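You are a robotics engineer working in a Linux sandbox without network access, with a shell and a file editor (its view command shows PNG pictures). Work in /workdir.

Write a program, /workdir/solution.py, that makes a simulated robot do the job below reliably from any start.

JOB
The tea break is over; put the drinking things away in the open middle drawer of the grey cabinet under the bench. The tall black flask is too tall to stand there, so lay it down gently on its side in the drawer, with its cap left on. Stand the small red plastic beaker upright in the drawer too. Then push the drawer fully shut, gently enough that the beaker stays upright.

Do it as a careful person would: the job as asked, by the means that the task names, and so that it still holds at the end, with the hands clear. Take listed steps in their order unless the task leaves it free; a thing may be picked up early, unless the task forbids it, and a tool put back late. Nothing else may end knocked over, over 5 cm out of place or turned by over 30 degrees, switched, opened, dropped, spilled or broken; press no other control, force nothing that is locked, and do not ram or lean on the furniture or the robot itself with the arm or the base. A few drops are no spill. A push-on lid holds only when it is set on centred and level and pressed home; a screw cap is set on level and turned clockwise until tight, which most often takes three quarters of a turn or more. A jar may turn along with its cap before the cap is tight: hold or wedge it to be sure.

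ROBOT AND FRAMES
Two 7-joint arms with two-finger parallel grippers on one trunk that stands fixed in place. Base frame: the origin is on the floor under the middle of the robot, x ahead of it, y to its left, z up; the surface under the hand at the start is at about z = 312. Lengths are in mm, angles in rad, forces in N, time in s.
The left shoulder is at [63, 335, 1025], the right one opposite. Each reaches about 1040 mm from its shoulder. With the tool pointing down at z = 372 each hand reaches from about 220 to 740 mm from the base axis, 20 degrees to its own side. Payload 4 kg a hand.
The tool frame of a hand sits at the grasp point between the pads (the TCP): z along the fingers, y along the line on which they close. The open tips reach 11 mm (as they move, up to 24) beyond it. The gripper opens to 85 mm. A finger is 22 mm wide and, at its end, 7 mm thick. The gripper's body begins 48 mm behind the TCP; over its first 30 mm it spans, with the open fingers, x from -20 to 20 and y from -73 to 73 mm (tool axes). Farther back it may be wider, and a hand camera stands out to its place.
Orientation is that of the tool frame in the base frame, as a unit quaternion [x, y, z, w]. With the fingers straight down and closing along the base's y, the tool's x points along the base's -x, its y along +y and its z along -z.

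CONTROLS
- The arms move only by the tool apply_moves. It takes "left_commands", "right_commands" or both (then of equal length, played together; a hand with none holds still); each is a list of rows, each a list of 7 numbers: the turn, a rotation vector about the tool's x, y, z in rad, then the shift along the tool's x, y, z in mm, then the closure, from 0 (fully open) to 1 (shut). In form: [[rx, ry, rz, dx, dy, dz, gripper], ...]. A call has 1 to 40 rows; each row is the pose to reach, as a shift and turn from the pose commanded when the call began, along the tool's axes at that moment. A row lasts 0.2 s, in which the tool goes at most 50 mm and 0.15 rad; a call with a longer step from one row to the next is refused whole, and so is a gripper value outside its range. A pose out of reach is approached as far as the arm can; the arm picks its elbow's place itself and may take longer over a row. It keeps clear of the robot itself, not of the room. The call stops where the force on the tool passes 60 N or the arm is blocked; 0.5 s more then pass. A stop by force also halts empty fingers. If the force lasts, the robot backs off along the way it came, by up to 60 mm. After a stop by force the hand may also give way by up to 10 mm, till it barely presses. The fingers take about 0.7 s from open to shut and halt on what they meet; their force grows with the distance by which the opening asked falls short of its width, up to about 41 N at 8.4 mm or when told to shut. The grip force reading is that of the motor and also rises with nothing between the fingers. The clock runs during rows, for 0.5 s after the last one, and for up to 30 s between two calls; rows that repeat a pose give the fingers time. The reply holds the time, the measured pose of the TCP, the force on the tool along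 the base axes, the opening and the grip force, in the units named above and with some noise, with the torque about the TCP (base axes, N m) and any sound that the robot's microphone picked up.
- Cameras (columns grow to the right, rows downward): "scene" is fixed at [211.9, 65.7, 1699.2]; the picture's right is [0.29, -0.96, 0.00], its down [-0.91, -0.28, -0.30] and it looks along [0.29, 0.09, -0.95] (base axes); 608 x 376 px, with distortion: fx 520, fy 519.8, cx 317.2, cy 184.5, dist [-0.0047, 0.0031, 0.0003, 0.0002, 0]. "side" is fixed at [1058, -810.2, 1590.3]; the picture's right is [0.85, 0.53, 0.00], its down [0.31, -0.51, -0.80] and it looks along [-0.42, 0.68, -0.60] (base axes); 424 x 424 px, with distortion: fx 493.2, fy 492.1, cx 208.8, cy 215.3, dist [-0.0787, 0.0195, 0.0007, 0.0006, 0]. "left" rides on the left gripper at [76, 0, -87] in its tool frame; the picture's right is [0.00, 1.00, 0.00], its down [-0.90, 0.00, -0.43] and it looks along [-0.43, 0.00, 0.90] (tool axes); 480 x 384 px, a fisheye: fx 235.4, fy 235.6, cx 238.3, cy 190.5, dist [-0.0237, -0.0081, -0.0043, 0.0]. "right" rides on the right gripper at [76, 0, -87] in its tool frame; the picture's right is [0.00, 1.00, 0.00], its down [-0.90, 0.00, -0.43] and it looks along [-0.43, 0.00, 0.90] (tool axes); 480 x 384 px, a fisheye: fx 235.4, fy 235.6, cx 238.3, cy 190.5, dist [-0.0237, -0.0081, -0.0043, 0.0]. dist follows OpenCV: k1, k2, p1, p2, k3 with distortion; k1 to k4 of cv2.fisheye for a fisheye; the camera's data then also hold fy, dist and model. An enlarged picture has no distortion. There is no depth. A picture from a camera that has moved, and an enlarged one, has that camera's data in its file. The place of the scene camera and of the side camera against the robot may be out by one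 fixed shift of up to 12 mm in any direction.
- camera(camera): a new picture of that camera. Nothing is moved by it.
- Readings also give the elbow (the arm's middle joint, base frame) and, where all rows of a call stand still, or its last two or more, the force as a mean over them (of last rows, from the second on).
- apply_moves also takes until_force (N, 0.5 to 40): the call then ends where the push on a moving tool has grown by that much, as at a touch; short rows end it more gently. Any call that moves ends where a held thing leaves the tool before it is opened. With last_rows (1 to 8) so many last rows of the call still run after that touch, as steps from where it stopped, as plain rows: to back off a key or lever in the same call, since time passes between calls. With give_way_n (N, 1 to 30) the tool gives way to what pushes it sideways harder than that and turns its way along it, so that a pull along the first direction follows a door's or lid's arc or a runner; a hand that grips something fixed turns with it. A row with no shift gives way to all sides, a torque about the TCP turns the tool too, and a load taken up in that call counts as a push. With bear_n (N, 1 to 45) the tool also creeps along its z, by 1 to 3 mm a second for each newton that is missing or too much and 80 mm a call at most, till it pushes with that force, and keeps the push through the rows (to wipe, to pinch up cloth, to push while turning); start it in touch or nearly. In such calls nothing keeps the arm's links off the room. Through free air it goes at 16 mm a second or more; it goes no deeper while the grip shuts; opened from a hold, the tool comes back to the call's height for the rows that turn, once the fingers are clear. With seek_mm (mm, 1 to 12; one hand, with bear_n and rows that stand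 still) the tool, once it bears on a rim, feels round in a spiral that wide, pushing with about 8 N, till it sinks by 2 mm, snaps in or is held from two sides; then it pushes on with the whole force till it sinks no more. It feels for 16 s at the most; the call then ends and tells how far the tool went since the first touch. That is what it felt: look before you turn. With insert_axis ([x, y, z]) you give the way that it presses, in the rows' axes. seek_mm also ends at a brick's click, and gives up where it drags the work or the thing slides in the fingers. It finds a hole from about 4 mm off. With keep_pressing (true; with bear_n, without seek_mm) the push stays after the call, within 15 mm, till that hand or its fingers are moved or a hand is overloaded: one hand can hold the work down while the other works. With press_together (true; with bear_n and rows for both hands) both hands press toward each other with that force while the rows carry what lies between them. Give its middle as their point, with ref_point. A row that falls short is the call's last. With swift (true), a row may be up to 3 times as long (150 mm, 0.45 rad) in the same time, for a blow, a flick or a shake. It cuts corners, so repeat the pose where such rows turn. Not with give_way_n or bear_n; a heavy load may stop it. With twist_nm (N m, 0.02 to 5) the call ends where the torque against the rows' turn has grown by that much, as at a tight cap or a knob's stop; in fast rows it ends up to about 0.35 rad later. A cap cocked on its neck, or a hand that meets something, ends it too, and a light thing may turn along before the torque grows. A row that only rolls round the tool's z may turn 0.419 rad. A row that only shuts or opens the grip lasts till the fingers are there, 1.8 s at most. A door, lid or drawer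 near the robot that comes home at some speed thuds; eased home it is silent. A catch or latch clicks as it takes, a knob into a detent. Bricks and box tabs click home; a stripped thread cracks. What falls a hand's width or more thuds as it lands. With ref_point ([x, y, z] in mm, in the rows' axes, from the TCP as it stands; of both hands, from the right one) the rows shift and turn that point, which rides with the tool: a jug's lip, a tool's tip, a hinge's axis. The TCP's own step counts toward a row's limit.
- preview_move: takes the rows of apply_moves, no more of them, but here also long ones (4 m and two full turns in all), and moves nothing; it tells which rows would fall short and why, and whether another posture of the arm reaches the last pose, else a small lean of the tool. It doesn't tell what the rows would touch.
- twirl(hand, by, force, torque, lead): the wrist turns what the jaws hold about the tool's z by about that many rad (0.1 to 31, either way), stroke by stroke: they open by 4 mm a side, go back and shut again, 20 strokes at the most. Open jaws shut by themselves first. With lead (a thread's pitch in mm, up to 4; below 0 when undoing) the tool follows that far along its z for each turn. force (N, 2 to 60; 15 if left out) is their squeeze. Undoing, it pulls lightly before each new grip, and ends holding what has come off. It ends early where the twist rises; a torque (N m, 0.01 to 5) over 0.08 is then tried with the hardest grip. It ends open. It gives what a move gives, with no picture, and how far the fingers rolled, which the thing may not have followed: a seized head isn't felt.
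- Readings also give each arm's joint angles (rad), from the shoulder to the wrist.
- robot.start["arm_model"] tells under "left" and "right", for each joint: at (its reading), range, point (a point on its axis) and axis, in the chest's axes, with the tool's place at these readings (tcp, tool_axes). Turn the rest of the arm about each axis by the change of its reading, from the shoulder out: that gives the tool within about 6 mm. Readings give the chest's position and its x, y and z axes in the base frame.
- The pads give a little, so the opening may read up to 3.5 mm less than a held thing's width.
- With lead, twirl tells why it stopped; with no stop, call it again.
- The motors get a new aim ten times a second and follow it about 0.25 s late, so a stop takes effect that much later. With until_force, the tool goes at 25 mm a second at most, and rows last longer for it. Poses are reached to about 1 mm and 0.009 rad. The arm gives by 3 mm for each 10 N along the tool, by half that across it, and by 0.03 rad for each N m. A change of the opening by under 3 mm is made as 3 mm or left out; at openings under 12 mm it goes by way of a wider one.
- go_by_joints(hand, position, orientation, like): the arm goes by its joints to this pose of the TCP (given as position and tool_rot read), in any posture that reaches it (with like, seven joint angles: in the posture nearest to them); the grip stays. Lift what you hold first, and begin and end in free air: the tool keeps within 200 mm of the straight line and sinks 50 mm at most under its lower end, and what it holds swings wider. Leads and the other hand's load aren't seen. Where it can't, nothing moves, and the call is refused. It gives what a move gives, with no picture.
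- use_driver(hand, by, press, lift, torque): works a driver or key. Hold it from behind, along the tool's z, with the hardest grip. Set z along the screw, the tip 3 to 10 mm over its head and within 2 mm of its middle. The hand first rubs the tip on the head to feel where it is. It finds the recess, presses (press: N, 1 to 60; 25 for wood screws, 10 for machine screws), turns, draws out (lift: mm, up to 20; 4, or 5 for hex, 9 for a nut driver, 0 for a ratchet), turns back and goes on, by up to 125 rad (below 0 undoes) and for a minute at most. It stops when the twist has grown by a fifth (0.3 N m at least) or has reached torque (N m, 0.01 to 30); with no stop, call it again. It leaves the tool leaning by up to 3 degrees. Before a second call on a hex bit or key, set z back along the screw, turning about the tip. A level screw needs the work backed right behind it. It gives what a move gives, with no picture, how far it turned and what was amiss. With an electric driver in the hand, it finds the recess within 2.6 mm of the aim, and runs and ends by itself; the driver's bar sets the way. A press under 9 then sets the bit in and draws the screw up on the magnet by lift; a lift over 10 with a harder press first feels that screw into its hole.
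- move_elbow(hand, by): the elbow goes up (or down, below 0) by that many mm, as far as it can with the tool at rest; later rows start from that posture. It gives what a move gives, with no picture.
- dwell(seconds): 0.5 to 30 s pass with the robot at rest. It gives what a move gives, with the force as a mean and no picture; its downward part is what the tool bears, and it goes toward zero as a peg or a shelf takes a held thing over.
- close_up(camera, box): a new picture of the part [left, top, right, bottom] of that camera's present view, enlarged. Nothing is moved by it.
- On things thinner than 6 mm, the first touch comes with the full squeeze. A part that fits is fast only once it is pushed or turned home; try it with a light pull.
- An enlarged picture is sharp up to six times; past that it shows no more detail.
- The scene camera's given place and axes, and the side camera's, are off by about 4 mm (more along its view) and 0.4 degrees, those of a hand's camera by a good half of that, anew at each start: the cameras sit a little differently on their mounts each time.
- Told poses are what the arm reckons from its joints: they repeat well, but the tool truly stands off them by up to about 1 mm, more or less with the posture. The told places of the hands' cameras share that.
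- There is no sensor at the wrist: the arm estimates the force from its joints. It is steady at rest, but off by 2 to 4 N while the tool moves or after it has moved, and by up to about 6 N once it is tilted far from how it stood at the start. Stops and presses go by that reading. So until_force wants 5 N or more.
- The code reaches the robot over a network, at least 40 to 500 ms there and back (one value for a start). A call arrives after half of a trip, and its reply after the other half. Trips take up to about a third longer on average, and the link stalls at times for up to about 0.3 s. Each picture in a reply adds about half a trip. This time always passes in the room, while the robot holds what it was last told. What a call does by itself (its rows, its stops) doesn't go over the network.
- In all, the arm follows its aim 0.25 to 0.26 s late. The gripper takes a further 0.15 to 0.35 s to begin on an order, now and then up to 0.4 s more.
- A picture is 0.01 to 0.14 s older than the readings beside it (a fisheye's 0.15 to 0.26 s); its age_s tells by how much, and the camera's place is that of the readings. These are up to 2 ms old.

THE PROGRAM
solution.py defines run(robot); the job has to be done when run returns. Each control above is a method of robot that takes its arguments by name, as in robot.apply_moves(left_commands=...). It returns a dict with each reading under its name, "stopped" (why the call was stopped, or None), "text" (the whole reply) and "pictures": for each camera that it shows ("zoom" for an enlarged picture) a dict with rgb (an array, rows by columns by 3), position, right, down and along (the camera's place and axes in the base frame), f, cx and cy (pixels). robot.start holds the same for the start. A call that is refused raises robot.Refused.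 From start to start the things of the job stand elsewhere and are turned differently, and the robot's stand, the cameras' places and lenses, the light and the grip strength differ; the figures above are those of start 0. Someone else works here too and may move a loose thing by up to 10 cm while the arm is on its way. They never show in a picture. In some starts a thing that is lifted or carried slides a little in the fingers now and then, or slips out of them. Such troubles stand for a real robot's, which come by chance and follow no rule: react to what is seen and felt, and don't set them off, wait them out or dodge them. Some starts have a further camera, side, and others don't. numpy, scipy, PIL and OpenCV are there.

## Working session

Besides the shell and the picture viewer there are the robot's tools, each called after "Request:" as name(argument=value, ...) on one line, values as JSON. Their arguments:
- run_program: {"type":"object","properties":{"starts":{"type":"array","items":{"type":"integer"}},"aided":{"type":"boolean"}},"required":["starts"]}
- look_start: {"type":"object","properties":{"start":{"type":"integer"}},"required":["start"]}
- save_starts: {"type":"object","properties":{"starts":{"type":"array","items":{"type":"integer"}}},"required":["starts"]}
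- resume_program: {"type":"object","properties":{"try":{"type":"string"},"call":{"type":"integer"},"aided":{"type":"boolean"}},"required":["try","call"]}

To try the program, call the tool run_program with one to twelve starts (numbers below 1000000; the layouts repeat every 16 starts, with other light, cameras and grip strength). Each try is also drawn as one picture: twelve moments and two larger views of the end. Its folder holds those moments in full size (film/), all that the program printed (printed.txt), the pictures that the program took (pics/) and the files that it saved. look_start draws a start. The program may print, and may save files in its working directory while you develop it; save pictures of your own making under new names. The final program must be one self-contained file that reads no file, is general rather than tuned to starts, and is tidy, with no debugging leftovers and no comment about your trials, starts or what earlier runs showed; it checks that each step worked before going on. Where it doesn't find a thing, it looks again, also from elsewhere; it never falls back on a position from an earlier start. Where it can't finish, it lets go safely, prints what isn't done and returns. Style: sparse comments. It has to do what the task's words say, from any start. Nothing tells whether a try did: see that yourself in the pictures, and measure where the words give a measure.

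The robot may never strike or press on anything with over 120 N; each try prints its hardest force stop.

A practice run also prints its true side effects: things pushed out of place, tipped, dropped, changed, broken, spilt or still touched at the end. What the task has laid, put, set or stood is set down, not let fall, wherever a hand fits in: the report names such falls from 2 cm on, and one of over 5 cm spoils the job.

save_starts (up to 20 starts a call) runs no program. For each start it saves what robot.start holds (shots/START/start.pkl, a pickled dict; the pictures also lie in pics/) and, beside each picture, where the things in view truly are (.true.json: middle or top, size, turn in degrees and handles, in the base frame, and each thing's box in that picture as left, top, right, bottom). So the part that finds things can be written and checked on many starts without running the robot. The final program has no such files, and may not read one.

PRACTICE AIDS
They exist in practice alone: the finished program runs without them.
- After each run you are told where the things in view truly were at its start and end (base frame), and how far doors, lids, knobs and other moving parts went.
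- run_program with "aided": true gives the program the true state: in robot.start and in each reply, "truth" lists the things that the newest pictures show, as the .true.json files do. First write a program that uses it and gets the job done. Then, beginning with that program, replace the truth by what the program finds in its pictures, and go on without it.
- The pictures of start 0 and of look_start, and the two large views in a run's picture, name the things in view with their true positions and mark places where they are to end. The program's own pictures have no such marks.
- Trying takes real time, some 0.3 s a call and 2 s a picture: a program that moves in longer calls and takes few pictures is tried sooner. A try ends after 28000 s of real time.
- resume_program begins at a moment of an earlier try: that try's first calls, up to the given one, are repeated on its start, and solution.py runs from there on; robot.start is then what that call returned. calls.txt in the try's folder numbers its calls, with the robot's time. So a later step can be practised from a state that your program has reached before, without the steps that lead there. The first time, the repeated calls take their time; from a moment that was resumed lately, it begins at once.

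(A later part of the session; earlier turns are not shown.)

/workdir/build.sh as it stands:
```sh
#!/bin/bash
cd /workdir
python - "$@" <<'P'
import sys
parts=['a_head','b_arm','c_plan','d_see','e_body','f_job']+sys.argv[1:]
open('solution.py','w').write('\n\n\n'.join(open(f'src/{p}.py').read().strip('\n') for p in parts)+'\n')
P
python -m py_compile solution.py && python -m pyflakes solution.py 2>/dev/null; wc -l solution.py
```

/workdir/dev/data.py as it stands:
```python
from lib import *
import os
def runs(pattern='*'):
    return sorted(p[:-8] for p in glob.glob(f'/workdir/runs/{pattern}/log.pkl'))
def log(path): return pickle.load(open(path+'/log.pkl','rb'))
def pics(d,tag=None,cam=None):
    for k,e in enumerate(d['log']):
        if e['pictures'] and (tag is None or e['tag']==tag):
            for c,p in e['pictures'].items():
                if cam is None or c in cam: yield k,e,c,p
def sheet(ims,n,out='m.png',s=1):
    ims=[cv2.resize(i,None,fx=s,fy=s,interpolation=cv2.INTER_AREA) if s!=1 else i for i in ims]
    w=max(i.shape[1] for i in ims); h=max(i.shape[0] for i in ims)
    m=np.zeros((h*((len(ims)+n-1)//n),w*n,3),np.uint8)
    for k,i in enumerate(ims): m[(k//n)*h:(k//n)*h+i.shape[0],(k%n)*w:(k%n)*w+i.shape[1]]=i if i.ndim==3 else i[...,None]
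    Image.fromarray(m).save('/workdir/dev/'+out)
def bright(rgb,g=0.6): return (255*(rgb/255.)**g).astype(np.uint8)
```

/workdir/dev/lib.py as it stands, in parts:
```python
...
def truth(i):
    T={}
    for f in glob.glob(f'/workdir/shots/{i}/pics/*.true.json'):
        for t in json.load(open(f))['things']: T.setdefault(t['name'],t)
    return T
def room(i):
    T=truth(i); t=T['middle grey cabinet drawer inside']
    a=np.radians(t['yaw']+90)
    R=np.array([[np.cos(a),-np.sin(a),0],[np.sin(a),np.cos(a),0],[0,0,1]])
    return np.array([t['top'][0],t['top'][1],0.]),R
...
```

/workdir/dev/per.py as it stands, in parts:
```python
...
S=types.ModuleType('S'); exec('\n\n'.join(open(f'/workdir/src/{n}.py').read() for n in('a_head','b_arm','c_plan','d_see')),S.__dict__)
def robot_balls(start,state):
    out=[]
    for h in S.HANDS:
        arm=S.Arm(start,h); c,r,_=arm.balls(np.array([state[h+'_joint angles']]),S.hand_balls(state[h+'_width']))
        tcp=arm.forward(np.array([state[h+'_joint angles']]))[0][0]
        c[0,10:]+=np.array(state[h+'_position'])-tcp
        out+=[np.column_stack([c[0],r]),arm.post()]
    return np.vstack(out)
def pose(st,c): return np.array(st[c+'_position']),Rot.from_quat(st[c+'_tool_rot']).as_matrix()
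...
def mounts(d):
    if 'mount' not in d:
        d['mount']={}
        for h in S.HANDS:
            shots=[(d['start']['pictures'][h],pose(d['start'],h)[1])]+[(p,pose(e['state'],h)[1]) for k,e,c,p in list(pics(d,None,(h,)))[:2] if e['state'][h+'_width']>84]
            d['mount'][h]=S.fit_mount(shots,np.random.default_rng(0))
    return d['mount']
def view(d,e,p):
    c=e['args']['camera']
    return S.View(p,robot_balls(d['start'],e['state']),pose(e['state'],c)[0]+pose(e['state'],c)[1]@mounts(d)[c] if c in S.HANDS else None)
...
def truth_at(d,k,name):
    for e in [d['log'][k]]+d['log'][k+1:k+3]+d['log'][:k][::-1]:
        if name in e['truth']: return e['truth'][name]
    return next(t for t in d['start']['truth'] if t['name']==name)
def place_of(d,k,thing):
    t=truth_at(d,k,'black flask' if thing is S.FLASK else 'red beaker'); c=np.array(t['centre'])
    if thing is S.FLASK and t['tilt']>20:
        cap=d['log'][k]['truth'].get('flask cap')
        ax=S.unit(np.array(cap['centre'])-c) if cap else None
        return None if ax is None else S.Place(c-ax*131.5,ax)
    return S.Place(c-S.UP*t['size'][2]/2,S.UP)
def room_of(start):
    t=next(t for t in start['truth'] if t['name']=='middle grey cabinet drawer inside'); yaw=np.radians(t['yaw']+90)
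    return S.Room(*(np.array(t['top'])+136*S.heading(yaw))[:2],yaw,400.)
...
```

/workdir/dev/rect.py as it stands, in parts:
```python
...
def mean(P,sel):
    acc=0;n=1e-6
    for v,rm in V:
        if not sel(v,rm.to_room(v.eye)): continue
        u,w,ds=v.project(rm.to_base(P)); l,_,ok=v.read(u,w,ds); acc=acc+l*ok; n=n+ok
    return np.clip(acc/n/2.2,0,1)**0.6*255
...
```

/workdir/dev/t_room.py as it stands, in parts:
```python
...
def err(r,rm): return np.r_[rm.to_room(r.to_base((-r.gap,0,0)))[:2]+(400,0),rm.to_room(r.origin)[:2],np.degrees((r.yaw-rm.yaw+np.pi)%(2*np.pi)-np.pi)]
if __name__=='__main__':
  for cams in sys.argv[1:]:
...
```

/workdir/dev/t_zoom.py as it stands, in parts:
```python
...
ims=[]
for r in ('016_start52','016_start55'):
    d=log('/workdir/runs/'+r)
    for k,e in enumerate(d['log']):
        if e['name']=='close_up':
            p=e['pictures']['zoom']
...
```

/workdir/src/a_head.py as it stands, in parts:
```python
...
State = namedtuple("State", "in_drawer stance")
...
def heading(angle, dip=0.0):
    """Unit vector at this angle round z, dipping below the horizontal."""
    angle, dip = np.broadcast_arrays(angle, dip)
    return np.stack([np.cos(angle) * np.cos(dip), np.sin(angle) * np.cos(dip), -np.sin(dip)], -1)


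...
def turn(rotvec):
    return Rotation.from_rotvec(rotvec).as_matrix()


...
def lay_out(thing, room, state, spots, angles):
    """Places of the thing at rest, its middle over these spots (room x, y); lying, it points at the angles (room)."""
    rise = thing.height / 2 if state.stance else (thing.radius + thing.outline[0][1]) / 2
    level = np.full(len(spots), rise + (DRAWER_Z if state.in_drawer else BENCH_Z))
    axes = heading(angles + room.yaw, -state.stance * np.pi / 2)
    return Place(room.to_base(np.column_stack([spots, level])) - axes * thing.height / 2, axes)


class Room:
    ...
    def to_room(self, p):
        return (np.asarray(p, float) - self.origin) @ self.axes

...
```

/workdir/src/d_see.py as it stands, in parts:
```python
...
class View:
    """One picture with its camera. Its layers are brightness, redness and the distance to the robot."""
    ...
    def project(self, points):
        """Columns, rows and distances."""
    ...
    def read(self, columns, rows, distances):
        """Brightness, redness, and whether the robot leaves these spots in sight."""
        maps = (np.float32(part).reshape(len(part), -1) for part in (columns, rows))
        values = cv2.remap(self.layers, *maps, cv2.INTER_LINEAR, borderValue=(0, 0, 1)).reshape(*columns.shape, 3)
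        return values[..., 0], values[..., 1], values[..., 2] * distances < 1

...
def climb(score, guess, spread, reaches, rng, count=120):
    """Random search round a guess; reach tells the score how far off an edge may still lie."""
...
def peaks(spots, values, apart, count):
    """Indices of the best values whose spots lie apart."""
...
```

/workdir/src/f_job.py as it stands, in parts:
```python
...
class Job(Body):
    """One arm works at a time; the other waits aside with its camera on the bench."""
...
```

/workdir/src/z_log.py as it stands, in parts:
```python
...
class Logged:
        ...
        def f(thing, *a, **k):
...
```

View /workdir/dev/m.png

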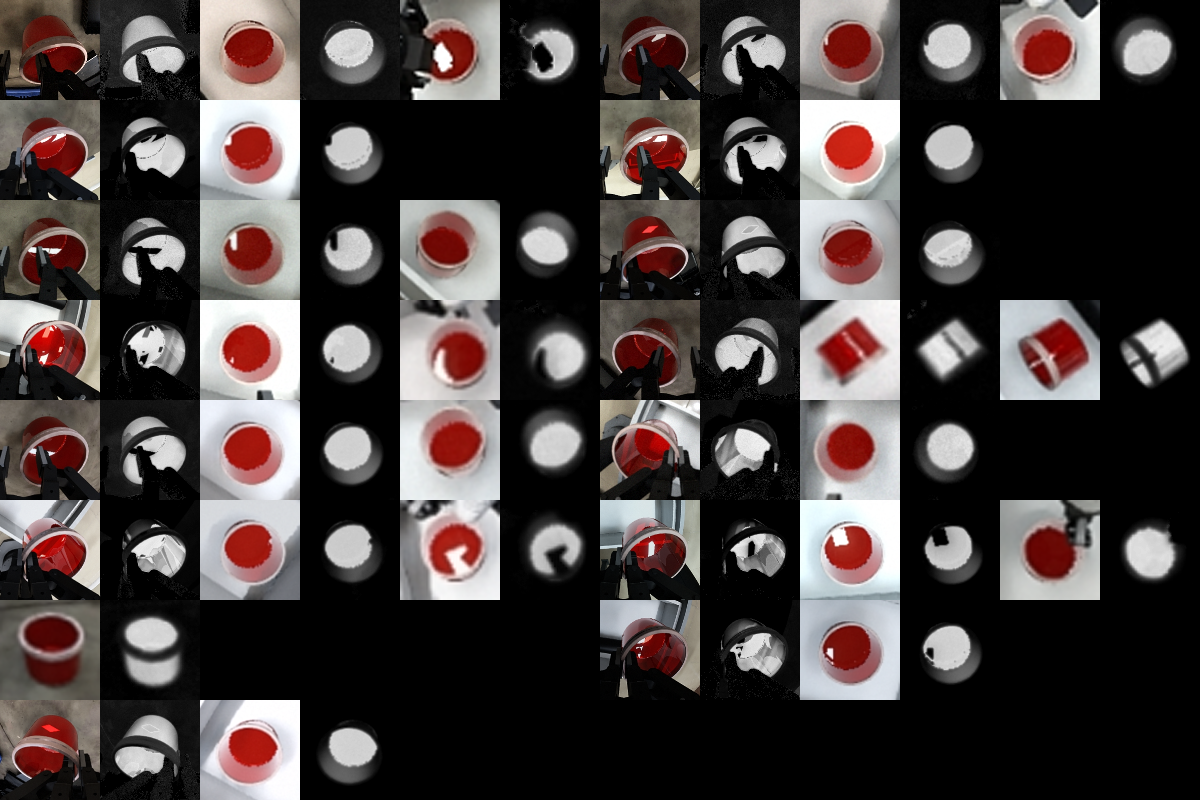

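```bash
cd /workdir/dev; cat > bk.py <<'P'
from per import *
from itertools import product
unit,frame,grid,UP,Place,middle,BEAKER=S.unit,S.frame,S.grid,S.UP,S.Place,S.middle,S.BEAKER
G=dict(lip_low=58.5,top=68.5,lip_r=45.0,mouth=40.5,r0=38.3,slope=0.04)
def parts(feet,axes,eye,rays,G=G):
    start=np.float32(eye-feet); axes=np.float32(axes); rays=np.float32(rays)
    height=(start*axes).sum(1,keepdims=True); rise=axes@rays.T+1e-9
    a=np.maximum(1-rise**2,1e-6); b=start@rays.T-height*rise; c=(start**2).sum(1,keepdims=True)-height**2
    nearest=-b/a
    def off(low,high):
        h=np.clip(height+nearest*rise,low,high); t=(h-height)/rise
        return np.sqrt(np.abs(c+t*(2*b+a*t))),h
    r,h=off(0,G['top']); body=r<G['r0']+G['slope']*h
    lip=off(G['lip_low'],G['top'])[0]<G['lip_r']
    mouth=off(G['top'],G['top'])[0]<G['mouth']
    floor=off(0,0)[0]<G['r0']
    front=np.where(height>G['top'],mouth,(height<G['lip_low'])&(off(0,G['lip_low'])[0]<G['r0']+G['slope']*G['lip_low']))
    lip&=~front
    single=mouth&~floor&~lip
    return body&~lip&~single,single,lip
def chroma(view):
    rgb=cv2.GaussianBlur(np.asarray(view.picture['rgb'],np.float32),(0,0),0.7)
    return (rgb[...,0]-rgb[...,1:].max(2))/(rgb[...,0]+10)
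def patch(view,centre,R=76,step=2.5):
    xy=grid(*[np.arange(-R,R,step)]*2); xy=xy[np.hypot(*xy.T)<R]
    pts=centre+xy@frame(centre-view.eye,(0.6,0.48,0.64))[:,:2].T
    u,v,dist=view.project(pts[None]); shown=view.read(u,v,dist)[2][0]
    red=cv2.remap(chroma(view),np.float32(u),np.float32(v),cv2.INTER_LINEAR)[0]
    return unit(pts-view.eye)[shown],np.clip(red[shown],0,0.8),shown.mean(),xy[shown]
def r2(feet,axes,eye,rays,red,G=G):
    P=parts(feet,axes,eye,rays,G); P=list(P)+[~(P[0]|P[1]|P[2])]
    z=np.float32(red-red.mean())
    sums=np.array([np.float32(p)@z for p in P]); n=np.array([p.sum(1) for p in P])+5
    means=sums/n
    return (sums*means).sum(0)/(z@z+0.004*len(z))*(means[0]+means[1]>2*means[3])*(means[0]>means[2])
def fit(view,room,state,centre,rng,G=G):
    rays,red,shown,xy=patch(view,centre)
    if shown<0.3: return None,0,shown
    def places(t): return S.lay_out(BEAKER,room,state,t[:,:2],t[:,2])
    score=lambda t,_=0: r2(*places(t),view.eye,rays,red,G)
    xy0=room.to_room(centre)[:2]
    t=grid(xy0[0]+np.arange(-14,15,7),xy0[1]+np.arange(-14,15,7),[0] if state.stance else np.radians(np.arange(0,360,30)))
    v=score(t); out=[]
    for k in S.peaks(S.heading(t[:,2]),v,0.9,1 if state.stance else 2):
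        b=S.climb(score,t[k],(5,5,0.2),(1,1),rng,40); out.append((score(b[None])[0],b))
    s,b=max(out,key=lambda x:x[0]); f,a=places(b[None])
    return Place(f[0],a[0]),s,shown
def zview(d,e):
    p=e['pictures']['zoom']; c=e['args']['camera']
    return S.View(p,robot_balls(d['start'],e['state']),pose(e['state'],c)[0]+pose(e['state'],c)[1]@mounts(d)[c] if c in S.HANDS else None)
if __name__=='__main__':
    rng=np.random.default_rng(0)
    for r in ('016_start52','016_start55'):
        d=log('/workdir/runs/'+r); rm=room_of(d['start'])
        for k,e in enumerate(d['log']):
            if e['name']=='close_up' and k<104:
                v=zview(d,e); t=truth_at(d,k,'red beaker'); c=np.array(t['centre']); t0=time.time()
                res=[fit(v,rm,S.State(False,s),c+rng.normal(size=3)*(5,5,0),rng) for s in(1,0,-1)]
                pl=res[1][0]
                if pl: print(r[-2:],k,e['args']['camera'],np.array([x[1] for x in res]),'shown %.2f'%res[0][2],(middle(BEAKER,pl)-c).round(1),'%.0f'%np.degrees(np.arctan2(pl.axis[1],pl.axis[0])),t.get('yaw'),'%.1fs'%(time.time()-t0))
P
python bk.py
```

```text
52 53 scene [0.48 0.84 0.52] shown 0.87 [-2.6 -2.4  0. ] -89 7.0 0.3s
52 54 right [0.79 0.88 0.77] shown 0.40 [6.  9.9 0. ] -95 7.0 0.2s
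52 55 left [0.56 0.87 0.56] shown 0.97 [0.5 2.5 0. ] -90 7.0 0.4s
52 56 side [0.79 0.91 0.74] shown 0.72 [ 3.3 -0.1  0. ] -90 7.0 0.3s
52 65 scene [0.5  0.84 0.55] shown 1.00 [-2.8 -2.6  0. ] -89 7.0 0.4s
52 66 right [0.55 0.9  0.53] shown 1.00 [ 4.6 11.4  0. ] -91 7.0 0.4s
52 67 left [0.63 0.9  0.72] shown 1.00 [2.  0.3 0. ] -90 7.0 0.4s
52 68 side [0.69 0.91 0.7 ] shown 1.00 [ 2.9 -0.1  0. ] -89 7.0 0.4s
52 77 scene [0.63 0.67 0.6 ] shown 0.71 [-16.4  -4.2   0. ] 5 7.0 0.3s
52 78 right [0.73 0.92 0.68] shown 0.34 [ 6.1 12.4  0. ] -93 7.0 0.1s
52 79 side [0.68 0.92 0.7 ] shown 1.00 [ 2.9 -0.2  0. ] -89 7.0 0.3s
52 89 right [0.56 0.9  0.54] shown 1.00 [ 4.6 11.4  0. ] -91 7.0 0.3s
52 90 left [0.62 0.88 0.59] shown 1.00 [1.2 2.3 0. ] -89 7.0 0.3s
52 91 side [0.68 0.92 0.7 ] shown 1.00 [3.1 0.  0. ] -89 7.0 0.3s
55 65 scene [0.6  0.9  0.62] shown 1.00 [3.  2.3 0. ] 173 82.0 0.4s
55 66 right [0.52 0.86 0.57] shown 1.00 [4.9 3.6 0. ] 172 82.0 0.3s
55 67 left [0.56 0.87 0.64] shown 1.00 [-0.4  2.2  0. ] 173 82.0 0.3s
55 68 side [0.48 0.84 0.55] shown 1.00 [ -9.1 -19.    0. ] 172 82.0 0.3s
55 77 scene [0.6  0.89 0.62] shown 1.00 [3.2 2.5 0. ] 173 82.0 0.4s
55 78 right [0.52 0.84 0.57] shown 1.00 [3.4 0.  0. ] 172 82.0 0.3s
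55 79 left [0.47 0.89 0.46] shown 1.00 [ 5.4 -4.6  0. ] 173 82.0 0.3s
55 80 side [0.47 0.84 0.55] shown 1.00 [ -9.7 -19.6   0. ] 172 82.0 0.3s
55 89 scene [0.6  0.89 0.62] shown 1.00 [3.  2.4 0. ] 173 82.0 0.3s
55 90 right [0.51 0.84 0.61] shown 0.78 [4.3 2.3 0. ] 172 82.0 0.2s
55 91 side [0.48 0.82 0.59] shown 0.69 [-11.4 -19.1   0. ] 174 82.0 0.2s
55 100 scene [0.6  0.9  0.62] shown 0.99 [3.1 2.6 0. ] 173 82.0 0.3s
55 101 right [0.52 0.86 0.57] shown 1.00 [4.7 2.5 0. ] 172 82.0 0.3s
55 102 left [0.62 0.87 0.62] shown 1.00 [-0.8  1.2  0. ] 173 82.0 0.3s
55 103 side [0.47 0.84 0.55] shown 1.00 [ -9.1 -19.2   0. ] 172 82.0 0.3s
```

```bash
cd /workdir/dev; cat > t_geo.py <<'P'
from bk import *
rng=np.random.default_rng(0); D=[]
for r in ('016_start52','016_start55'):
    d=log('/workdir/runs/'+r); rm=room_of(d['start'])
    for k,e in enumerate(d['log']):
        if e['name']=='close_up' and k in ({'52':(55,65,67,68,90),'55':(65,67,79,102,66)}[r[-2:]]):
            v=zview(d,e); c=np.array(truth_at(d,k,'red beaker')['centre'])
            pl,s,_=fit(v,rm,S.State(False,0),c,rng)
            rays,red,_,_=patch(v,middle(BEAKER,pl),70,1.0); D.append((v,rays,red,pl,c))
from scipy.optimize import minimize
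keys=list(G); g=dict(G)
P=[np.zeros(5) for _ in D]
def sc(i,t,g):
    v,rays,red,pl,c=D[i]; t=np.atleast_2d(t)
    ax=S.turn(np.outer(t[:,2],UP)+np.outer(t[:,3],np.cross(pl.axis,UP)))@pl.axis
    cen=middle(BEAKER,pl)+np.column_stack([t[:,:2],0*t[:,0]])
    return r2(cen-34*ax,ax,v.eye,rays,red,g)
for it in range(4):
    for i in range(len(D)): P[i]=S.climb(lambda t,_:sc(i,t,g),P[i],(1,1,.02,.02,1),(1,1),rng,30)
    def tot(t,_): return np.array([np.mean([sc(i,P[i],dict(zip(keys,x)))[0] for i in range(len(D))]) for x in t])
    g=dict(zip(keys,S.climb(tot,[g[k] for k in keys],(1,.7,.7,.7,.7,.012),(1,1),rng,30)))
    print({k:round(float(x),3) for k,x in g.items()},tot([[g[k] for k in keys]],0),np.degrees([p[3] for p in P]))
P
python t_geo.py
```

```text
{'lip_low': 57.667, 'top': 68.513, 'lip_r': 44.6, 'mouth': 40.012, 'r0': 38.907, 'slope': 0.053} [0.89] [0.91 0.53 0.73 0.86 0.98 0.03 0.26 0.58 1.23 0.68]
{'lip_low': 57.183, 'top': 68.315, 'lip_r': 44.096, 'mouth': 39.924, 'r0': 38.662, 'slope': 0.068} [0.9] [ 1.13  0.51  0.97  1.73  1.06 -0.16  0.42  0.82  1.72  0.75]
{'lip_low': 57.029, 'top': 68.188, 'lip_r': 43.996, 'mouth': 39.925, 'r0': 38.66, 'slope': 0.075} [0.9] [ 1.06  0.69  1.1   1.8   0.96 -0.07  0.74  0.99  1.56  0.54]
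{'lip_low': 57.05, 'top': 68.036, 'lip_r': 44.316, 'mouth': 39.939, 'r0': 38.682, 'slope': 0.072} [0.9] [0.95 0.37 1.13 1.65 0.92 0.1  0.53 0.93 1.42 0.49]
```

```bash
cd /workdir/dev; sed -i "s/^G=dict.*/G=dict(lip_low=57.0,top=68.2,lip_r=44.3,mouth=40.0,r0=38.6,slope=0.07)/" bk.py; cat > t_up.py <<'P'
from bk import *
rng=np.random.default_rng(0); R={}
for r in runs('011*')+runs('010*'):
    d=log(r); rm=room_of(d['start'])
    for k,e,c,p in pics(d,None,('left','right','scene','side')):
        t=e['truth'].get('red beaker')
        if not t or 'camera' not in e['args']: continue
        cen=np.array(t['centre']); z=cen[2]
        if not(abs(z-814)<1.5 or abs(z-346)<1.5) or t['tilt']>1: continue
        v=view(d,e,p); dist=np.linalg.norm(cen-v.eye)
        key=(z<500,c if c not in S.HANDS else 'hand%d'%np.digitize(dist,(170,300,600)))
        if len([x for x in R.get(key,[]) if x[0]==r])>=2: continue
        guess=cen+rng.normal(size=3)*(5,5,0)
        res=[fit(v,rm,S.State(z<500,s),guess,rng) for s in(1,0,-1)]
        if res[0][0] is None or res[0][2]<0.6: continue
        R.setdefault(key,[]).append((r,k,res[0][1],max(res[1][1],res[2][1]),np.linalg.norm(middle(BEAKER,res[0][0])-cen),res[0][2]))
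for key in sorted(R):
    a=np.array([x[2:] for x in R[key]]); print(key,len(a),'fit',np.percentile(a[:,0],(0,10,50)),'margin',np.percentile(a[:,0]-a[:,1],(0,10,50)),'err',np.percentile(a[:,2],(50,90,100)), [(x[0][-2:],x[1]) for x in R[key] if x[2]<x[3]+0.02])
print(t['size'])
P
time python t_up.py
```

```text
(False, 'hand0') 15 fit [0.79 0.81 0.85] margin [0.06 0.08 0.17] err [1.06 1.99 2.26] []
(False, 'hand1') 28 fit [0.8  0.82 0.89] margin [0.01 0.02 0.03] err [1.81 2.56 3.95] [('38', 61), ('39', 63), ('43', 82), ('44', 69)]
(False, 'hand2') 8 fit [0.66 0.76 0.85] margin [-0.01  0.01  0.1 ] err [5.95 9.09 9.41] [('35', 24), ('38', 70)]
(False, 'hand3') 28 fit [0.3  0.75 0.8 ] margin [-0.15  0.02  0.04] err [ 6.52 13.57 30.64] [('36', 10), ('43', 9), ('44', 10), ('32', 10)]
(False, 'scene') 28 fit [0.69 0.78 0.84] margin [-0.05 -0.02  0.02] err [ 6.85  8.9  13.09] [('34', 10), ('34', 19), ('36', 9), ('36', 18), ('37', 8), ('37', 38), ('39', 8), ('39', 18), ('41', 19), ('43', 7), ('43', 16), ('44', 16), ('45', 8), ('45', 25), ('33', 16)]
(False, 'side') 27 fit [0.8  0.8  0.83] margin [0.04 0.05 0.07] err [ 6.89 15.69 16.82] []
(True, 'hand2') 13 fit [0.77 0.78 0.9 ] margin [0.08 0.09 0.15] err [1.97 3.86 4.57] []
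(True, 'hand3') 12 fit [0.54 0.58 0.65] margin [-0.17 -0.16 -0.08] err [ 7.92 10.19 12.05] [('34', 104), ('35', 88), ('36', 91), ('38', 102), ('39', 106), ('40', 88), ('42', 89), ('43', 116), ('44', 110), ('45', 107), ('32', 86), ('33', 99)]
(True, 'scene') 8 fit [0.6  0.61 0.79] margin [-0.04 -0.03 -0.  ] err [ 8.21 15.39 15.55] [('35', 87), ('38', 101), ('40', 87), ('42', 88), ('32', 85)]
(True, 'side') 13 fit [0.62 0.63 0.71] margin [-0.09 -0.08 -0.05] err [ 5.38 12.18 22.8 ] [('34', 106), ('35', 90), ('36', 93), ('37', 91), ('38', 104), ('39', 108), ('40', 90), ('42', 91), ('43', 117), ('44', 112), ('45', 109), ('32', 88), ('33', 101)]
[86.0, 84.0, 68.0]
real	1m23.178s
user	1m50.384s
sys	0m1.869s
```

```bash
cd /workdir/dev; cat > t_vis.py <<'P'
from bk import *
def panel(v,cen,res):
    xy=grid(*[np.arange(-76,76,1.0)]*2); pts=cen+xy@frame(cen-v.eye,(0.6,0.48,0.64))[:,:2].T
    u,w,dist=v.project(pts.reshape(152,152,3)); im=cv2.remap(np.asarray(v.picture['rgb']),u,w,cv2.INTER_CUBIC)
    sh=v.read(u,w,dist)[2]; im[~sh]=im[~sh]//2+np.array([0,0,90],np.uint8)
    out=[im]
    for pl,s,_ in res:
        o=np.zeros((152,152,3),np.uint8)
        if pl is not None:
            P=parts(pl.foot[None],pl.axis[None],v.eye,unit(pts-v.eye))
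            for p,c in zip(P,((200,0,0),(200,100,100),(255,255,255))): o[p.reshape(152,152)]=c
        o=(o*0.5+im*0.5).astype(np.uint8); cv2.putText(o,'%.2f'%s,(2,12),0,0.45,(255,255,0)); out.append(o)
    return out
if __name__=='__main__':
    rng=np.random.default_rng(0); ims=[]
    for r,k in (('38',61),('43',82),('34',10),('36',10),('34',104),('35',88),('35',87),('34',106),('41',80),('41',81),('41',82),('41',83)):
        d=log(runs('011*'+r)[0]); rm=room_of(d['start']); e=d['log'][k]; c=e['args']['camera']; v=view(d,e,e['pictures'][c]); cen=np.array(truth_at(d,k,'red beaker')['centre'])
        ims+=panel(v,cen,[fit(v,rm,S.State(cen[2]<500,s),cen,rng) for s in(1,0,-1)])
    sheet(ims,8)
P
python t_vis.py
```

```text
(no output)
```

View /workdir/dev/m.png

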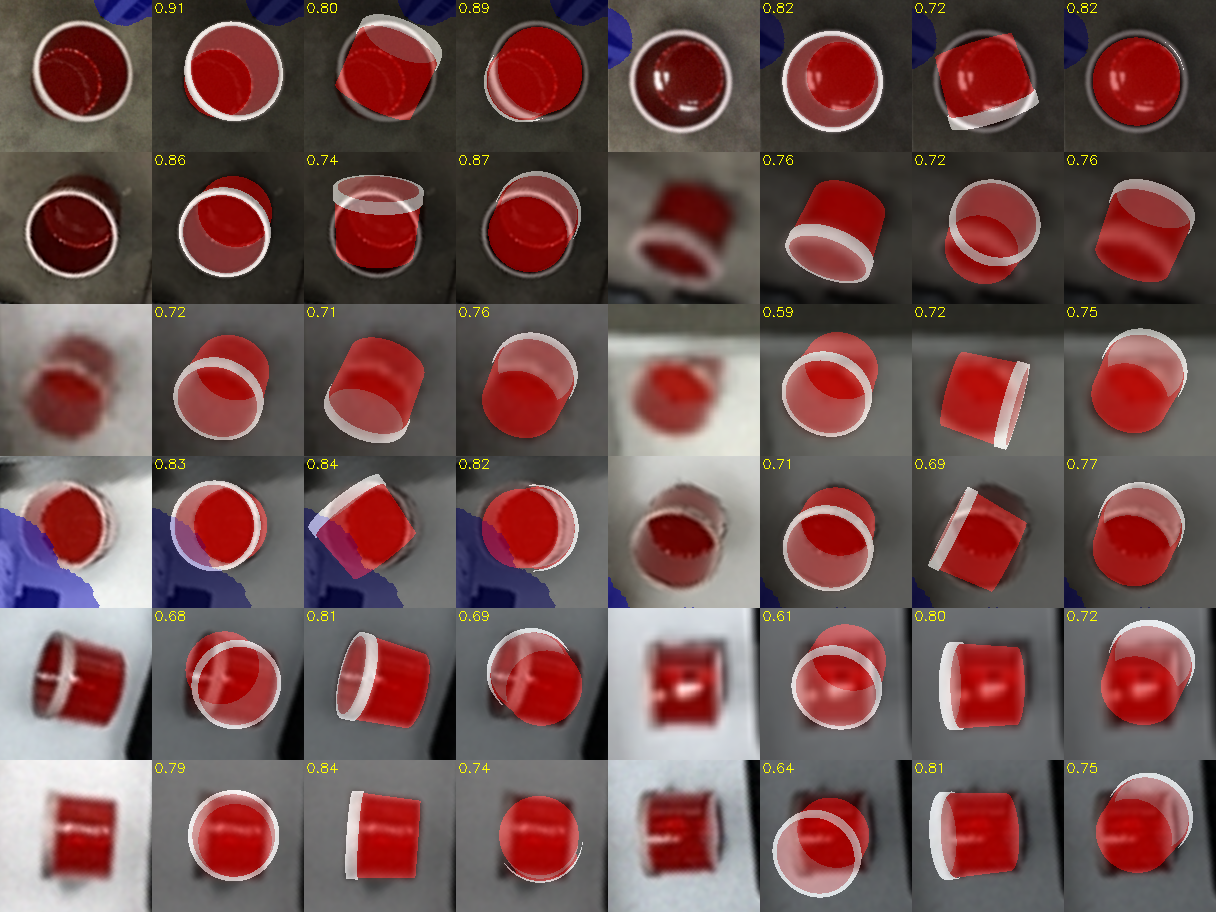

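```bash
cd /workdir; cat > src/y_zoom.py <<'P'
open_inject = '''
_find = Job.find
def zooms(job):
    t = job.robot.truth['red beaker']
    for camera, view in list(job.views.items()):
        u, v, distance = view.project(np.array(t['centre'], float))
        r = 90 * view.picture['f'] / distance
        h, w = view.layers.shape[:2]
        if r < u < w - r and r < v < h - r and view.read(*view.project(np.array([t['centre']], float)))[2].all():
            job.robot.close_up(camera=camera, box=[int(u - r), int(v - r), int(u + r), int(v + r)])
def find(self, thing):
    state = _find(self, thing)
    if thing is BEAKER:
        zooms(self)
    return state
Job.find = find
'''
P
./build.sh z_log y_zoom
```

```text
1321 solution.py
```

Request:
run_program(starts=[64,65,66,67,68,69,70,71,72,73], aided=true)

```text
start 64: the program ran to its end; ended at 380 s after 150 calls; force stops 0; side effects: none; picture: runs/017_start64/film.png
truly, at the start (base frame, mm): black flask middle [491.0, 274.0, 911.0], turned -171.0 degrees; middle grey cabinet drawer inside top [568.0, -26.0, 312.0], turned -45.0 degrees; red beaker middle [668.0, 242.0, 814.0], turned 37.0 degrees; middle grey cabinet drawer middle [522.0, -72.0, 348.0], slid to 400.0 (shut 0.0, open 455.0); flask cap middle [491.0, 274.0, 1035.0], turned -171.0 degrees; ribbed case lid middle [710.0, 539.0, 791.0], turned -48.0 degrees; ribbed case lid middle [796.0, 436.0, 806.0], turned 54.0 degrees
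truly, at the end (base frame, mm): black flask middle [852.0, 164.0, 346.0], turned -45.0 degrees; red beaker middle [766.0, 285.0, 346.0], turned 9.0 degrees; middle grey cabinet drawer middle [805.0, 211.0, 348.0], slid to -0.0 (shut 0.0, open 455.0); flask cap middle [764.0, 77.0, 346.0], turned -45.0 degrees; top grey cabinet drawer middle [808.0, 214.0, 503.0], slid to 0.0 (shut 0.0, open 455.0); ribbed case lid middle [484.0, 723.0, 869.0], turned 45.0 degrees; card case middle [484.0, 723.0, 866.0], turned 45.0 degrees; ribbed case lid middle [483.0, 725.0, 844.0], turned 49.0 degrees; card case middle [483.0, 725.0, 841.0], turned 49.0 degrees; ribbed case lid middle [435.0, 814.0, 844.0], turned 37.0 degrees; ribbed case lid middle [486.0, 726.0, 819.0], turned 45.0 degrees
truly, parts that move: middle grey cabinet drawer slides from 0 (shut) to 455 (open) mm: 400 at the start, 0 to 400 on the way, -0 at the end; top grey cabinet drawer slides from 0 (shut) to 455 (open) mm: 0 at the start, 0 to 0 on the way, 0 at the end; bottom grey cabinet drawer slides from 0 (shut) to 455 (open) mm: 0 at the start, 0 to 0 on the way, 0 at the end
The flask and the beaker are in the drawer, and the drawer is shut.

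start 65: the program ran to its end; ended at 379 s after 138 calls; force stops 0; side effects: none; picture: runs/017_start65/film.png
truly, at the start (base frame, mm): black flask middle [605.0, 165.0, 911.0], turned 78.0 degrees; middle grey cabinet drawer inside top [568.0, -26.0, 312.0], turned -45.0 degrees; red beaker middle [726.0, 313.0, 814.0], turned -155.0 degrees; middle grey cabinet drawer middle [522.0, -72.0, 348.0], slid to 400.0 (shut 0.0, open 455.0); flask cap middle [605.0, 165.0, 1035.0], turned 78.0 degrees; ribbed case lid middle [710.0, 539.0, 791.0], turned -48.0 degrees; ribbed case lid middle [585.0, 671.0, 844.0], turned 63.0 degrees
truly, at the end (base frame, mm): black flask middle [847.0, 163.0, 346.0], turned -45.0 degrees; red beaker middle [721.0, 244.0, 346.0], turned 93.0 degrees; middle grey cabinet drawer middle [805.0, 211.0, 348.0], slid to -0.0 (shut 0.0, open 455.0); top grey cabinet drawer middle [808.0, 214.0, 503.0], slid to 0.0 (shut 0.0, open 455.0); ribbed case lid middle [484.0, 723.0, 869.0], turned 45.0 degrees; ribbed case lid middle [483.0, 725.0, 844.0], turned 49.0 degrees
truly, parts that move: middle grey cabinet drawer slides from 0 (shut) to 455 (open) mm: 400 at the start, 0 to 400 on the way, -0 at the end; top grey cabinet drawer slides from 0 (shut) to 455 (open) mm: 0 at the start, 0 to 0 on the way, 0 at the end; bottom grey cabinet drawer slides from 0 (shut) to 455 (open) mm: 0 at the start, 0 to 0 on the way, 0 at the end
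The flask and the beaker are in the drawer, and the drawer is shut.

start 66: the program ran to its end; ended at 555 s after 215 calls; force stops 0; side effects: none; picture: runs/017_start66/film.png
truly, at the start (base frame, mm): black flask middle [529.0, 307.0, 911.0], turned -123.0 degrees; middle grey cabinet drawer inside top [603.0, -62.0, 312.0], turned -45.0 degrees; red beaker middle [801.0, 210.0, 814.0], turned -89.0 degrees; middle grey cabinet drawer middle [558.0, -107.0, 348.0], slid to 400.0 (shut 0.0, open 455.0); flask cap middle [529.0, 307.0, 1035.0], turned -123.0 degrees; ribbed case lid middle [621.0, 635.0, 844.0], turned 63.0 degrees; ribbed case lid middle [520.0, 687.0, 869.0], turned 45.0 degrees
truly, at the end (base frame, mm): black flask middle [873.0, 119.0, 346.0], turned 135.0 degrees; red beaker middle [764.0, 207.0, 346.0], turned -152.0 degrees; middle grey cabinet drawer middle [841.0, 176.0, 348.0], slid to -0.0 (shut 0.0, open 455.0); top grey cabinet drawer middle [843.0, 179.0, 503.0], slid to 0.0 (shut 0.0, open 455.0); ribbed case lid middle [520.0, 687.0, 869.0], turned 45.0 degrees; card case middle [520.0, 687.0, 866.0], turned 45.0 degrees; ribbed case lid middle [518.0, 690.0, 844.0], turned 49.0 degrees; card case middle [518.0, 690.0, 841.0], turned 49.0 degrees; ribbed case lid middle [471.0, 778.0, 844.0], turned 37.0 degrees
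truly, parts that move: middle grey cabinet drawer slides from 0 (shut) to 455 (open) mm: 400 at the start, 0 to 400 on the way, -0 at the end; top grey cabinet drawer slides from 0 (shut) to 455 (open) mm: 0 at the start, 0 to 0 on the way, 0 at the end; bottom grey cabinet drawer slides from 0 (shut) to 455 (open) mm: 0 at the start, 0 to 0 on the way, 0 at the end
The beaker needs another go: it is not where it was.
  118 put/travel 287.7 stopped in row 10 (left hand): the held thing left the tool; the commanded pose is now the measured one None
The beaker needs another go: it slipped out of the fingers.
The beaker needs another go: no way to take it was found.
The beaker needs another go: no way to take it was found.
The beaker needs another go: no way to take it was found.
The flask and the beaker are in the drawer, and the drawer is shut.

start 67: the program ran to its end; ended at 629 s after 320 calls; force stops 0; side effects: none; picture: runs/017_start67/film.png
truly, at the start (base frame, mm): black flask middle [707.0, 235.0, 911.0], turned 13.0 degrees; middle grey cabinet drawer inside top [639.0, -26.0, 312.0], turned -45.0 degrees; red beaker middle [643.0, 401.0, 814.0], turned 145.0 degrees; middle grey cabinet drawer middle [593.0, -72.0, 348.0], slid to 400.0 (shut 0.0, open 455.0); flask cap middle [707.0, 235.0, 1035.0], turned 13.0 degrees
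truly, at the end (base frame, mm): black flask middle [628.0, -126.0, 345.0], turned -45.0 degrees; middle grey cabinet drawer inside top [639.0, -26.0, 312.0], turned -45.0 degrees; red beaker middle [549.0, 3.0, 346.0], turned -115.0 degrees; middle grey cabinet drawer middle [593.0, -72.0, 348.0], slid to 400.0 (shut 0.0, open 455.0)
truly, parts that move: middle grey cabinet drawer slides from 0 (shut) to 455 (open) mm: 400 at the start, 400 to 400 on the way, 400 at the end; top grey cabinet drawer slides from 0 (shut) to 455 (open) mm: 0 at the start, 0 to 0 on the way, 0 at the end
  101 put/travel 201.2 stopped in row 13 (left hand): the held thing left the tool; the commanded pose is now the measured one None
The beaker needs another go: it slipped out of the fingers.
The beaker needs another go: it is not where it was.
The beaker needs another go: it is not where it was.
The beaker needs another go: it is not where it was.
The beaker needs another go: it is not where it was.
The beaker needs another go: it is not where it was.
The beaker needs another go: it is not where it was.
The beaker needs another go: it is not where it was.
Not done: shutting the drawer (the beaker is not in the drawer as it should be).

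start 68: the program ran to its end; ended at 331 s after 142 calls; force stops 0; side effects: none; picture: runs/017_start68/film.png
truly, at the start (base frame, mm): black flask middle [544.0, 248.0, 911.0], turned 6.0 degrees; middle grey cabinet drawer inside top [603.0, -61.0, 312.0], turned -45.0 degrees; red beaker middle [681.0, 213.0, 814.0], turned -132.0 degrees; middle grey cabinet drawer middle [558.0, -107.0, 348.0], slid to 400.0 (shut 0.0, open 455.0); flask cap middle [544.0, 248.0, 1035.0], turned 6.0 degrees
truly, at the end (base frame, mm): black flask middle [895.0, 109.0, 346.0], turned -45.0 degrees; red beaker middle [757.0, 208.0, 346.0], turned 155.0 degrees; middle grey cabinet drawer middle [840.0, 176.0, 348.0], slid to -0.0 (shut 0.0, open 455.0); top grey cabinet drawer middle [843.0, 179.0, 503.0], slid to 0.0 (shut 0.0, open 455.0); ribbed case lid middle [519.0, 688.0, 869.0], turned 45.0 degrees; card case middle [519.0, 688.0, 866.0], turned 45.0 degrees; ribbed case lid middle [518.0, 690.0, 844.0], turned 49.0 degrees; card case middle [518.0, 690.0, 841.0], turned 49.0 degrees; ribbed case lid middle [470.0, 778.0, 844.0], turned 37.0 degrees
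truly, parts that move: middle grey cabinet drawer slides from 0 (shut) to 455 (open) mm: 400 at the start, 0 to 400 on the way, -0 at the end; top grey cabinet drawer slides from 0 (shut) to 455 (open) mm: 0 at the start, 0 to 0 on the way, 0 at the end; bottom grey cabinet drawer slides from 0 (shut) to 455 (open) mm: 0 at the start, 0 to 0 on the way, 0 at the end
The flask and the beaker are in the drawer, and the drawer is shut.

start 69: the program ran to its end; ended at 336 s after 144 calls; force stops 0; side effects: none; picture: runs/017_start69/film.png
truly, at the start (base frame, mm): black flask middle [634.0, 324.0, 911.0], turned 157.0 degrees; middle grey cabinet drawer inside top [674.0, -62.0, 312.0], turned -45.0 degrees; red beaker middle [682.0, 141.0, 814.0], turned 135.0 degrees; middle grey cabinet drawer middle [628.0, -107.0, 348.0], slid to 400.0 (shut 0.0, open 455.0); flask cap middle [634.0, 324.0, 1035.0], turned 157.0 degrees
truly, at the end (base frame, mm): black flask middle [950.0, 127.0, 346.0], turned 135.0 degrees; red beaker middle [788.0, 170.0, 346.0], turned 78.0 degrees; middle grey cabinet drawer middle [911.0, 176.0, 348.0], slid to -0.0 (shut 0.0, open 455.0); top grey cabinet drawer middle [914.0, 179.0, 503.0], slid to 0.0 (shut 0.0, open 455.0)
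truly, parts that move: middle grey cabinet drawer slides from 0 (shut) to 455 (open) mm: 400 at the start, 0 to 400 on the way, -0 at the end; top grey cabinet drawer slides from 0 (shut) to 455 (open) mm: 0 at the start, 0 to 0 on the way, 0 at the end; bottom grey cabinet drawer slides from 0 (shut) to 455 (open) mm: 0 at the start, 0 to 0 on the way, 0 at the end
The flask and the beaker are in the drawer, and the drawer is shut.

start 70: the program ran to its end; ended at 402 s after 149 calls; force stops 0; side effects: none; picture: runs/017_start70/film.png
truly, at the start (base frame, mm): black flask middle [455.0, 372.0, 911.0], turned -143.0 degrees; middle grey cabinet drawer inside top [639.0, -26.0, 312.0], turned -45.0 degrees; red beaker middle [693.0, 314.0, 814.0], turned 121.0 degrees; middle grey cabinet drawer middle [593.0, -72.0, 348.0], slid to 400.0 (shut 0.0, open 455.0); flask cap middle [455.0, 372.0, 1035.0], turned -143.0 degrees
truly, at the end (base frame, mm): black flask middle [916.0, 163.0, 346.0], turned 135.0 degrees; red beaker middle [754.0, 206.0, 346.0], turned 62.0 degrees; middle grey cabinet drawer middle [876.0, 211.0, 348.0], slid to -0.0 (shut 0.0, open 455.0); top grey cabinet drawer middle [879.0, 214.0, 503.0], slid to 0.0 (shut 0.0, open 455.0); ribbed case lid middle [555.0, 723.0, 869.0], turned 45.0 degrees; card case middle [555.0, 723.0, 866.0], turned 45.0 degrees; ribbed case lid middle [553.0, 725.0, 844.0], turned 49.0 degrees; ribbed case lid middle [506.0, 814.0, 844.0], turned 37.0 degrees; card case middle [553.0, 725.0, 841.0], turned 49.0 degrees; ribbed case lid middle [557.0, 726.0, 819.0], turned 45.0 degrees; ribbed case lid middle [509.0, 813.0, 819.0], turned 39.0 degrees
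truly, parts that move: middle grey cabinet drawer slides from 0 (shut) to 455 (open) mm: 400 at the start, 0 to 400 on the way, -0 at the end; top grey cabinet drawer slides from 0 (shut) to 455 (open) mm: 0 at the start, 0 to 0 on the way, 0 at the end; bottom grey cabinet drawer slides from 0 (shut) to 455 (open) mm: 0 at the start, 0 to 0 on the way, 0 at the end
The flask and the beaker are in the drawer, and the drawer is shut.

start 71: the program ran to its end; ended at 387 s after 153 calls; force stops 0; side effects: none; picture: runs/017_start71/film.png
truly, at the start (base frame, mm): black flask middle [455.0, 336.0, 911.0], turned 167.0 degrees; middle grey cabinet drawer inside top [639.0, -97.0, 312.0], turned -45.0 degrees; red beaker middle [725.0, 210.0, 814.0], turned 142.0 degrees; middle grey cabinet drawer middle [593.0, -142.0, 348.0], slid to 400.0 (shut 0.0, open 455.0); flask cap middle [455.0, 336.0, 1035.0], turned 167.0 degrees
truly, at the end (base frame, mm): black flask middle [917.0, 91.0, 346.0], turned 135.0 degrees; red beaker middle [797.0, 173.0, 346.0], turned 53.0 degrees; middle grey cabinet drawer middle [876.0, 141.0, 348.0], slid to -0.0 (shut 0.0, open 455.0); top grey cabinet drawer middle [879.0, 144.0, 503.0], slid to 0.0 (shut 0.0, open 455.0); ribbed case lid middle [555.0, 652.0, 869.0], turned 45.0 degrees; card case middle [555.0, 652.0, 866.0], turned 45.0 degrees; ribbed case lid middle [506.0, 743.0, 844.0], turned 37.0 degrees; ribbed case lid middle [553.0, 654.0, 844.0], turned 49.0 degrees; card case middle [553.0, 654.0, 841.0], turned 49.0 degrees
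truly, parts that move: middle grey cabinet drawer slides from 0 (shut) to 455 (open) mm: 400 at the start, 0 to 400 on the way, -0 at the end; top grey cabinet drawer slides from 0 (shut) to 455 (open) mm: 0 at the start, 0 to 0 on the way, 0 at the end; bottom grey cabinet drawer slides from 0 (shut) to 455 (open) mm: 0 at the start, 0 to 0 on the way, 0 at the end
The flask and the beaker are in the drawer, and the drawer is shut.

start 72: the program ran to its end; ended at 421 s after 157 calls; force stops 0; side effects: none; picture: runs/017_start72/film.png
truly, at the start (base frame, mm): black flask middle [499.0, 270.0, 911.0], turned 30.0 degrees; middle grey cabinet drawer inside top [674.0, -132.0, 312.0], turned -45.0 degrees; red beaker middle [735.0, 106.0, 814.0], turned -15.0 degrees; middle grey cabinet drawer middle [629.0, -177.0, 348.0], slid to 400.0 (shut 0.0, open 455.0); flask cap middle [499.0, 270.0, 1035.0], turned 30.0 degrees
truly, at the end (base frame, mm): black flask middle [946.0, 50.0, 346.0], turned -45.0 degrees; red beaker middle [793.0, 95.0, 346.0], turned -61.0 degrees; middle grey cabinet drawer middle [911.0, 106.0, 348.0], slid to -0.0 (shut 0.0, open 455.0); top grey cabinet drawer middle [914.0, 108.0, 503.0], slid to 0.0 (shut 0.0, open 455.0); ribbed case lid middle [590.0, 617.0, 869.0], turned 45.0 degrees; card case middle [590.0, 617.0, 866.0], turned 45.0 degrees; ribbed case lid middle [541.0, 708.0, 844.0], turned 37.0 degrees
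truly, parts that move: middle grey cabinet drawer slides from 0 (shut) to 455 (open) mm: 400 at the start, 0 to 400 on the way, -0 at the end; top grey cabinet drawer slides from 0 (shut) to 455 (open) mm: 0 at the start, 0 to 0 on the way, 0 at the end; bottom grey cabinet drawer slides from 0 (shut) to 455 (open) mm: 0 at the start, 0 to 0 on the way, 0 at the end
The beaker needs another go: it is not where it was.
The beaker needs another go: no way to take it was found.
The beaker needs another go: no way to take it was found.
The flask and the beaker are in the drawer, and the drawer is shut.

start 73: the program ran to its end; ended at 386 s after 143 calls; force stops 0; side effects: none; picture: runs/017_start73/film.png
truly, at the start (base frame, mm): black flask middle [441.0, 393.0, 911.0], turned -118.0 degrees; middle grey cabinet drawer inside top [603.0, -61.0, 312.0], turned -45.0 degrees; red beaker middle [695.0, 224.0, 814.0], turned -78.0 degrees; middle grey cabinet drawer middle [558.0, -107.0, 348.0], slid to 400.0 (shut 0.0, open 455.0); flask cap middle [441.0, 393.0, 1035.0], turned -118.0 degrees
truly, at the end (base frame, mm): black flask middle [877.0, 130.0, 346.0], turned 135.0 degrees; red beaker middle [801.0, 251.0, 346.0], turned -80.0 degrees; middle grey cabinet drawer middle [840.0, 176.0, 348.0], slid to -0.0 (shut 0.0, open 455.0); top grey cabinet drawer middle [843.0, 179.0, 503.0], slid to 0.0 (shut 0.0, open 455.0); ribbed case lid middle [519.0, 688.0, 869.0], turned 45.0 degrees; card case middle [519.0, 688.0, 866.0], turned 45.0 degrees; ribbed case lid middle [518.0, 690.0, 844.0], turned 49.0 degrees; ribbed case lid middle [470.0, 778.0, 844.0], turned 37.0 degrees; card case middle [518.0, 690.0, 841.0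], turned 49.0 degrees; ribbed case lid middle [521.0, 691.0, 819.0], turned 45.0 degrees
truly, parts that move: middle grey cabinet drawer slides from 0 (shut) to 455 (open) mm: 400 at the start, 0 to 400 on the way, -0 at the end; top grey cabinet drawer slides from 0 (shut) to 455 (open) mm: 0 at the start, 0 to 0 on the way, 0 at the end; bottom grey cabinet drawer slides from 0 (shut) to 455 (open) mm: 0 at the start, 0 to 0 on the way, 0 at the end
The flask and the beaker are in the drawer, and the drawer is shut.
```

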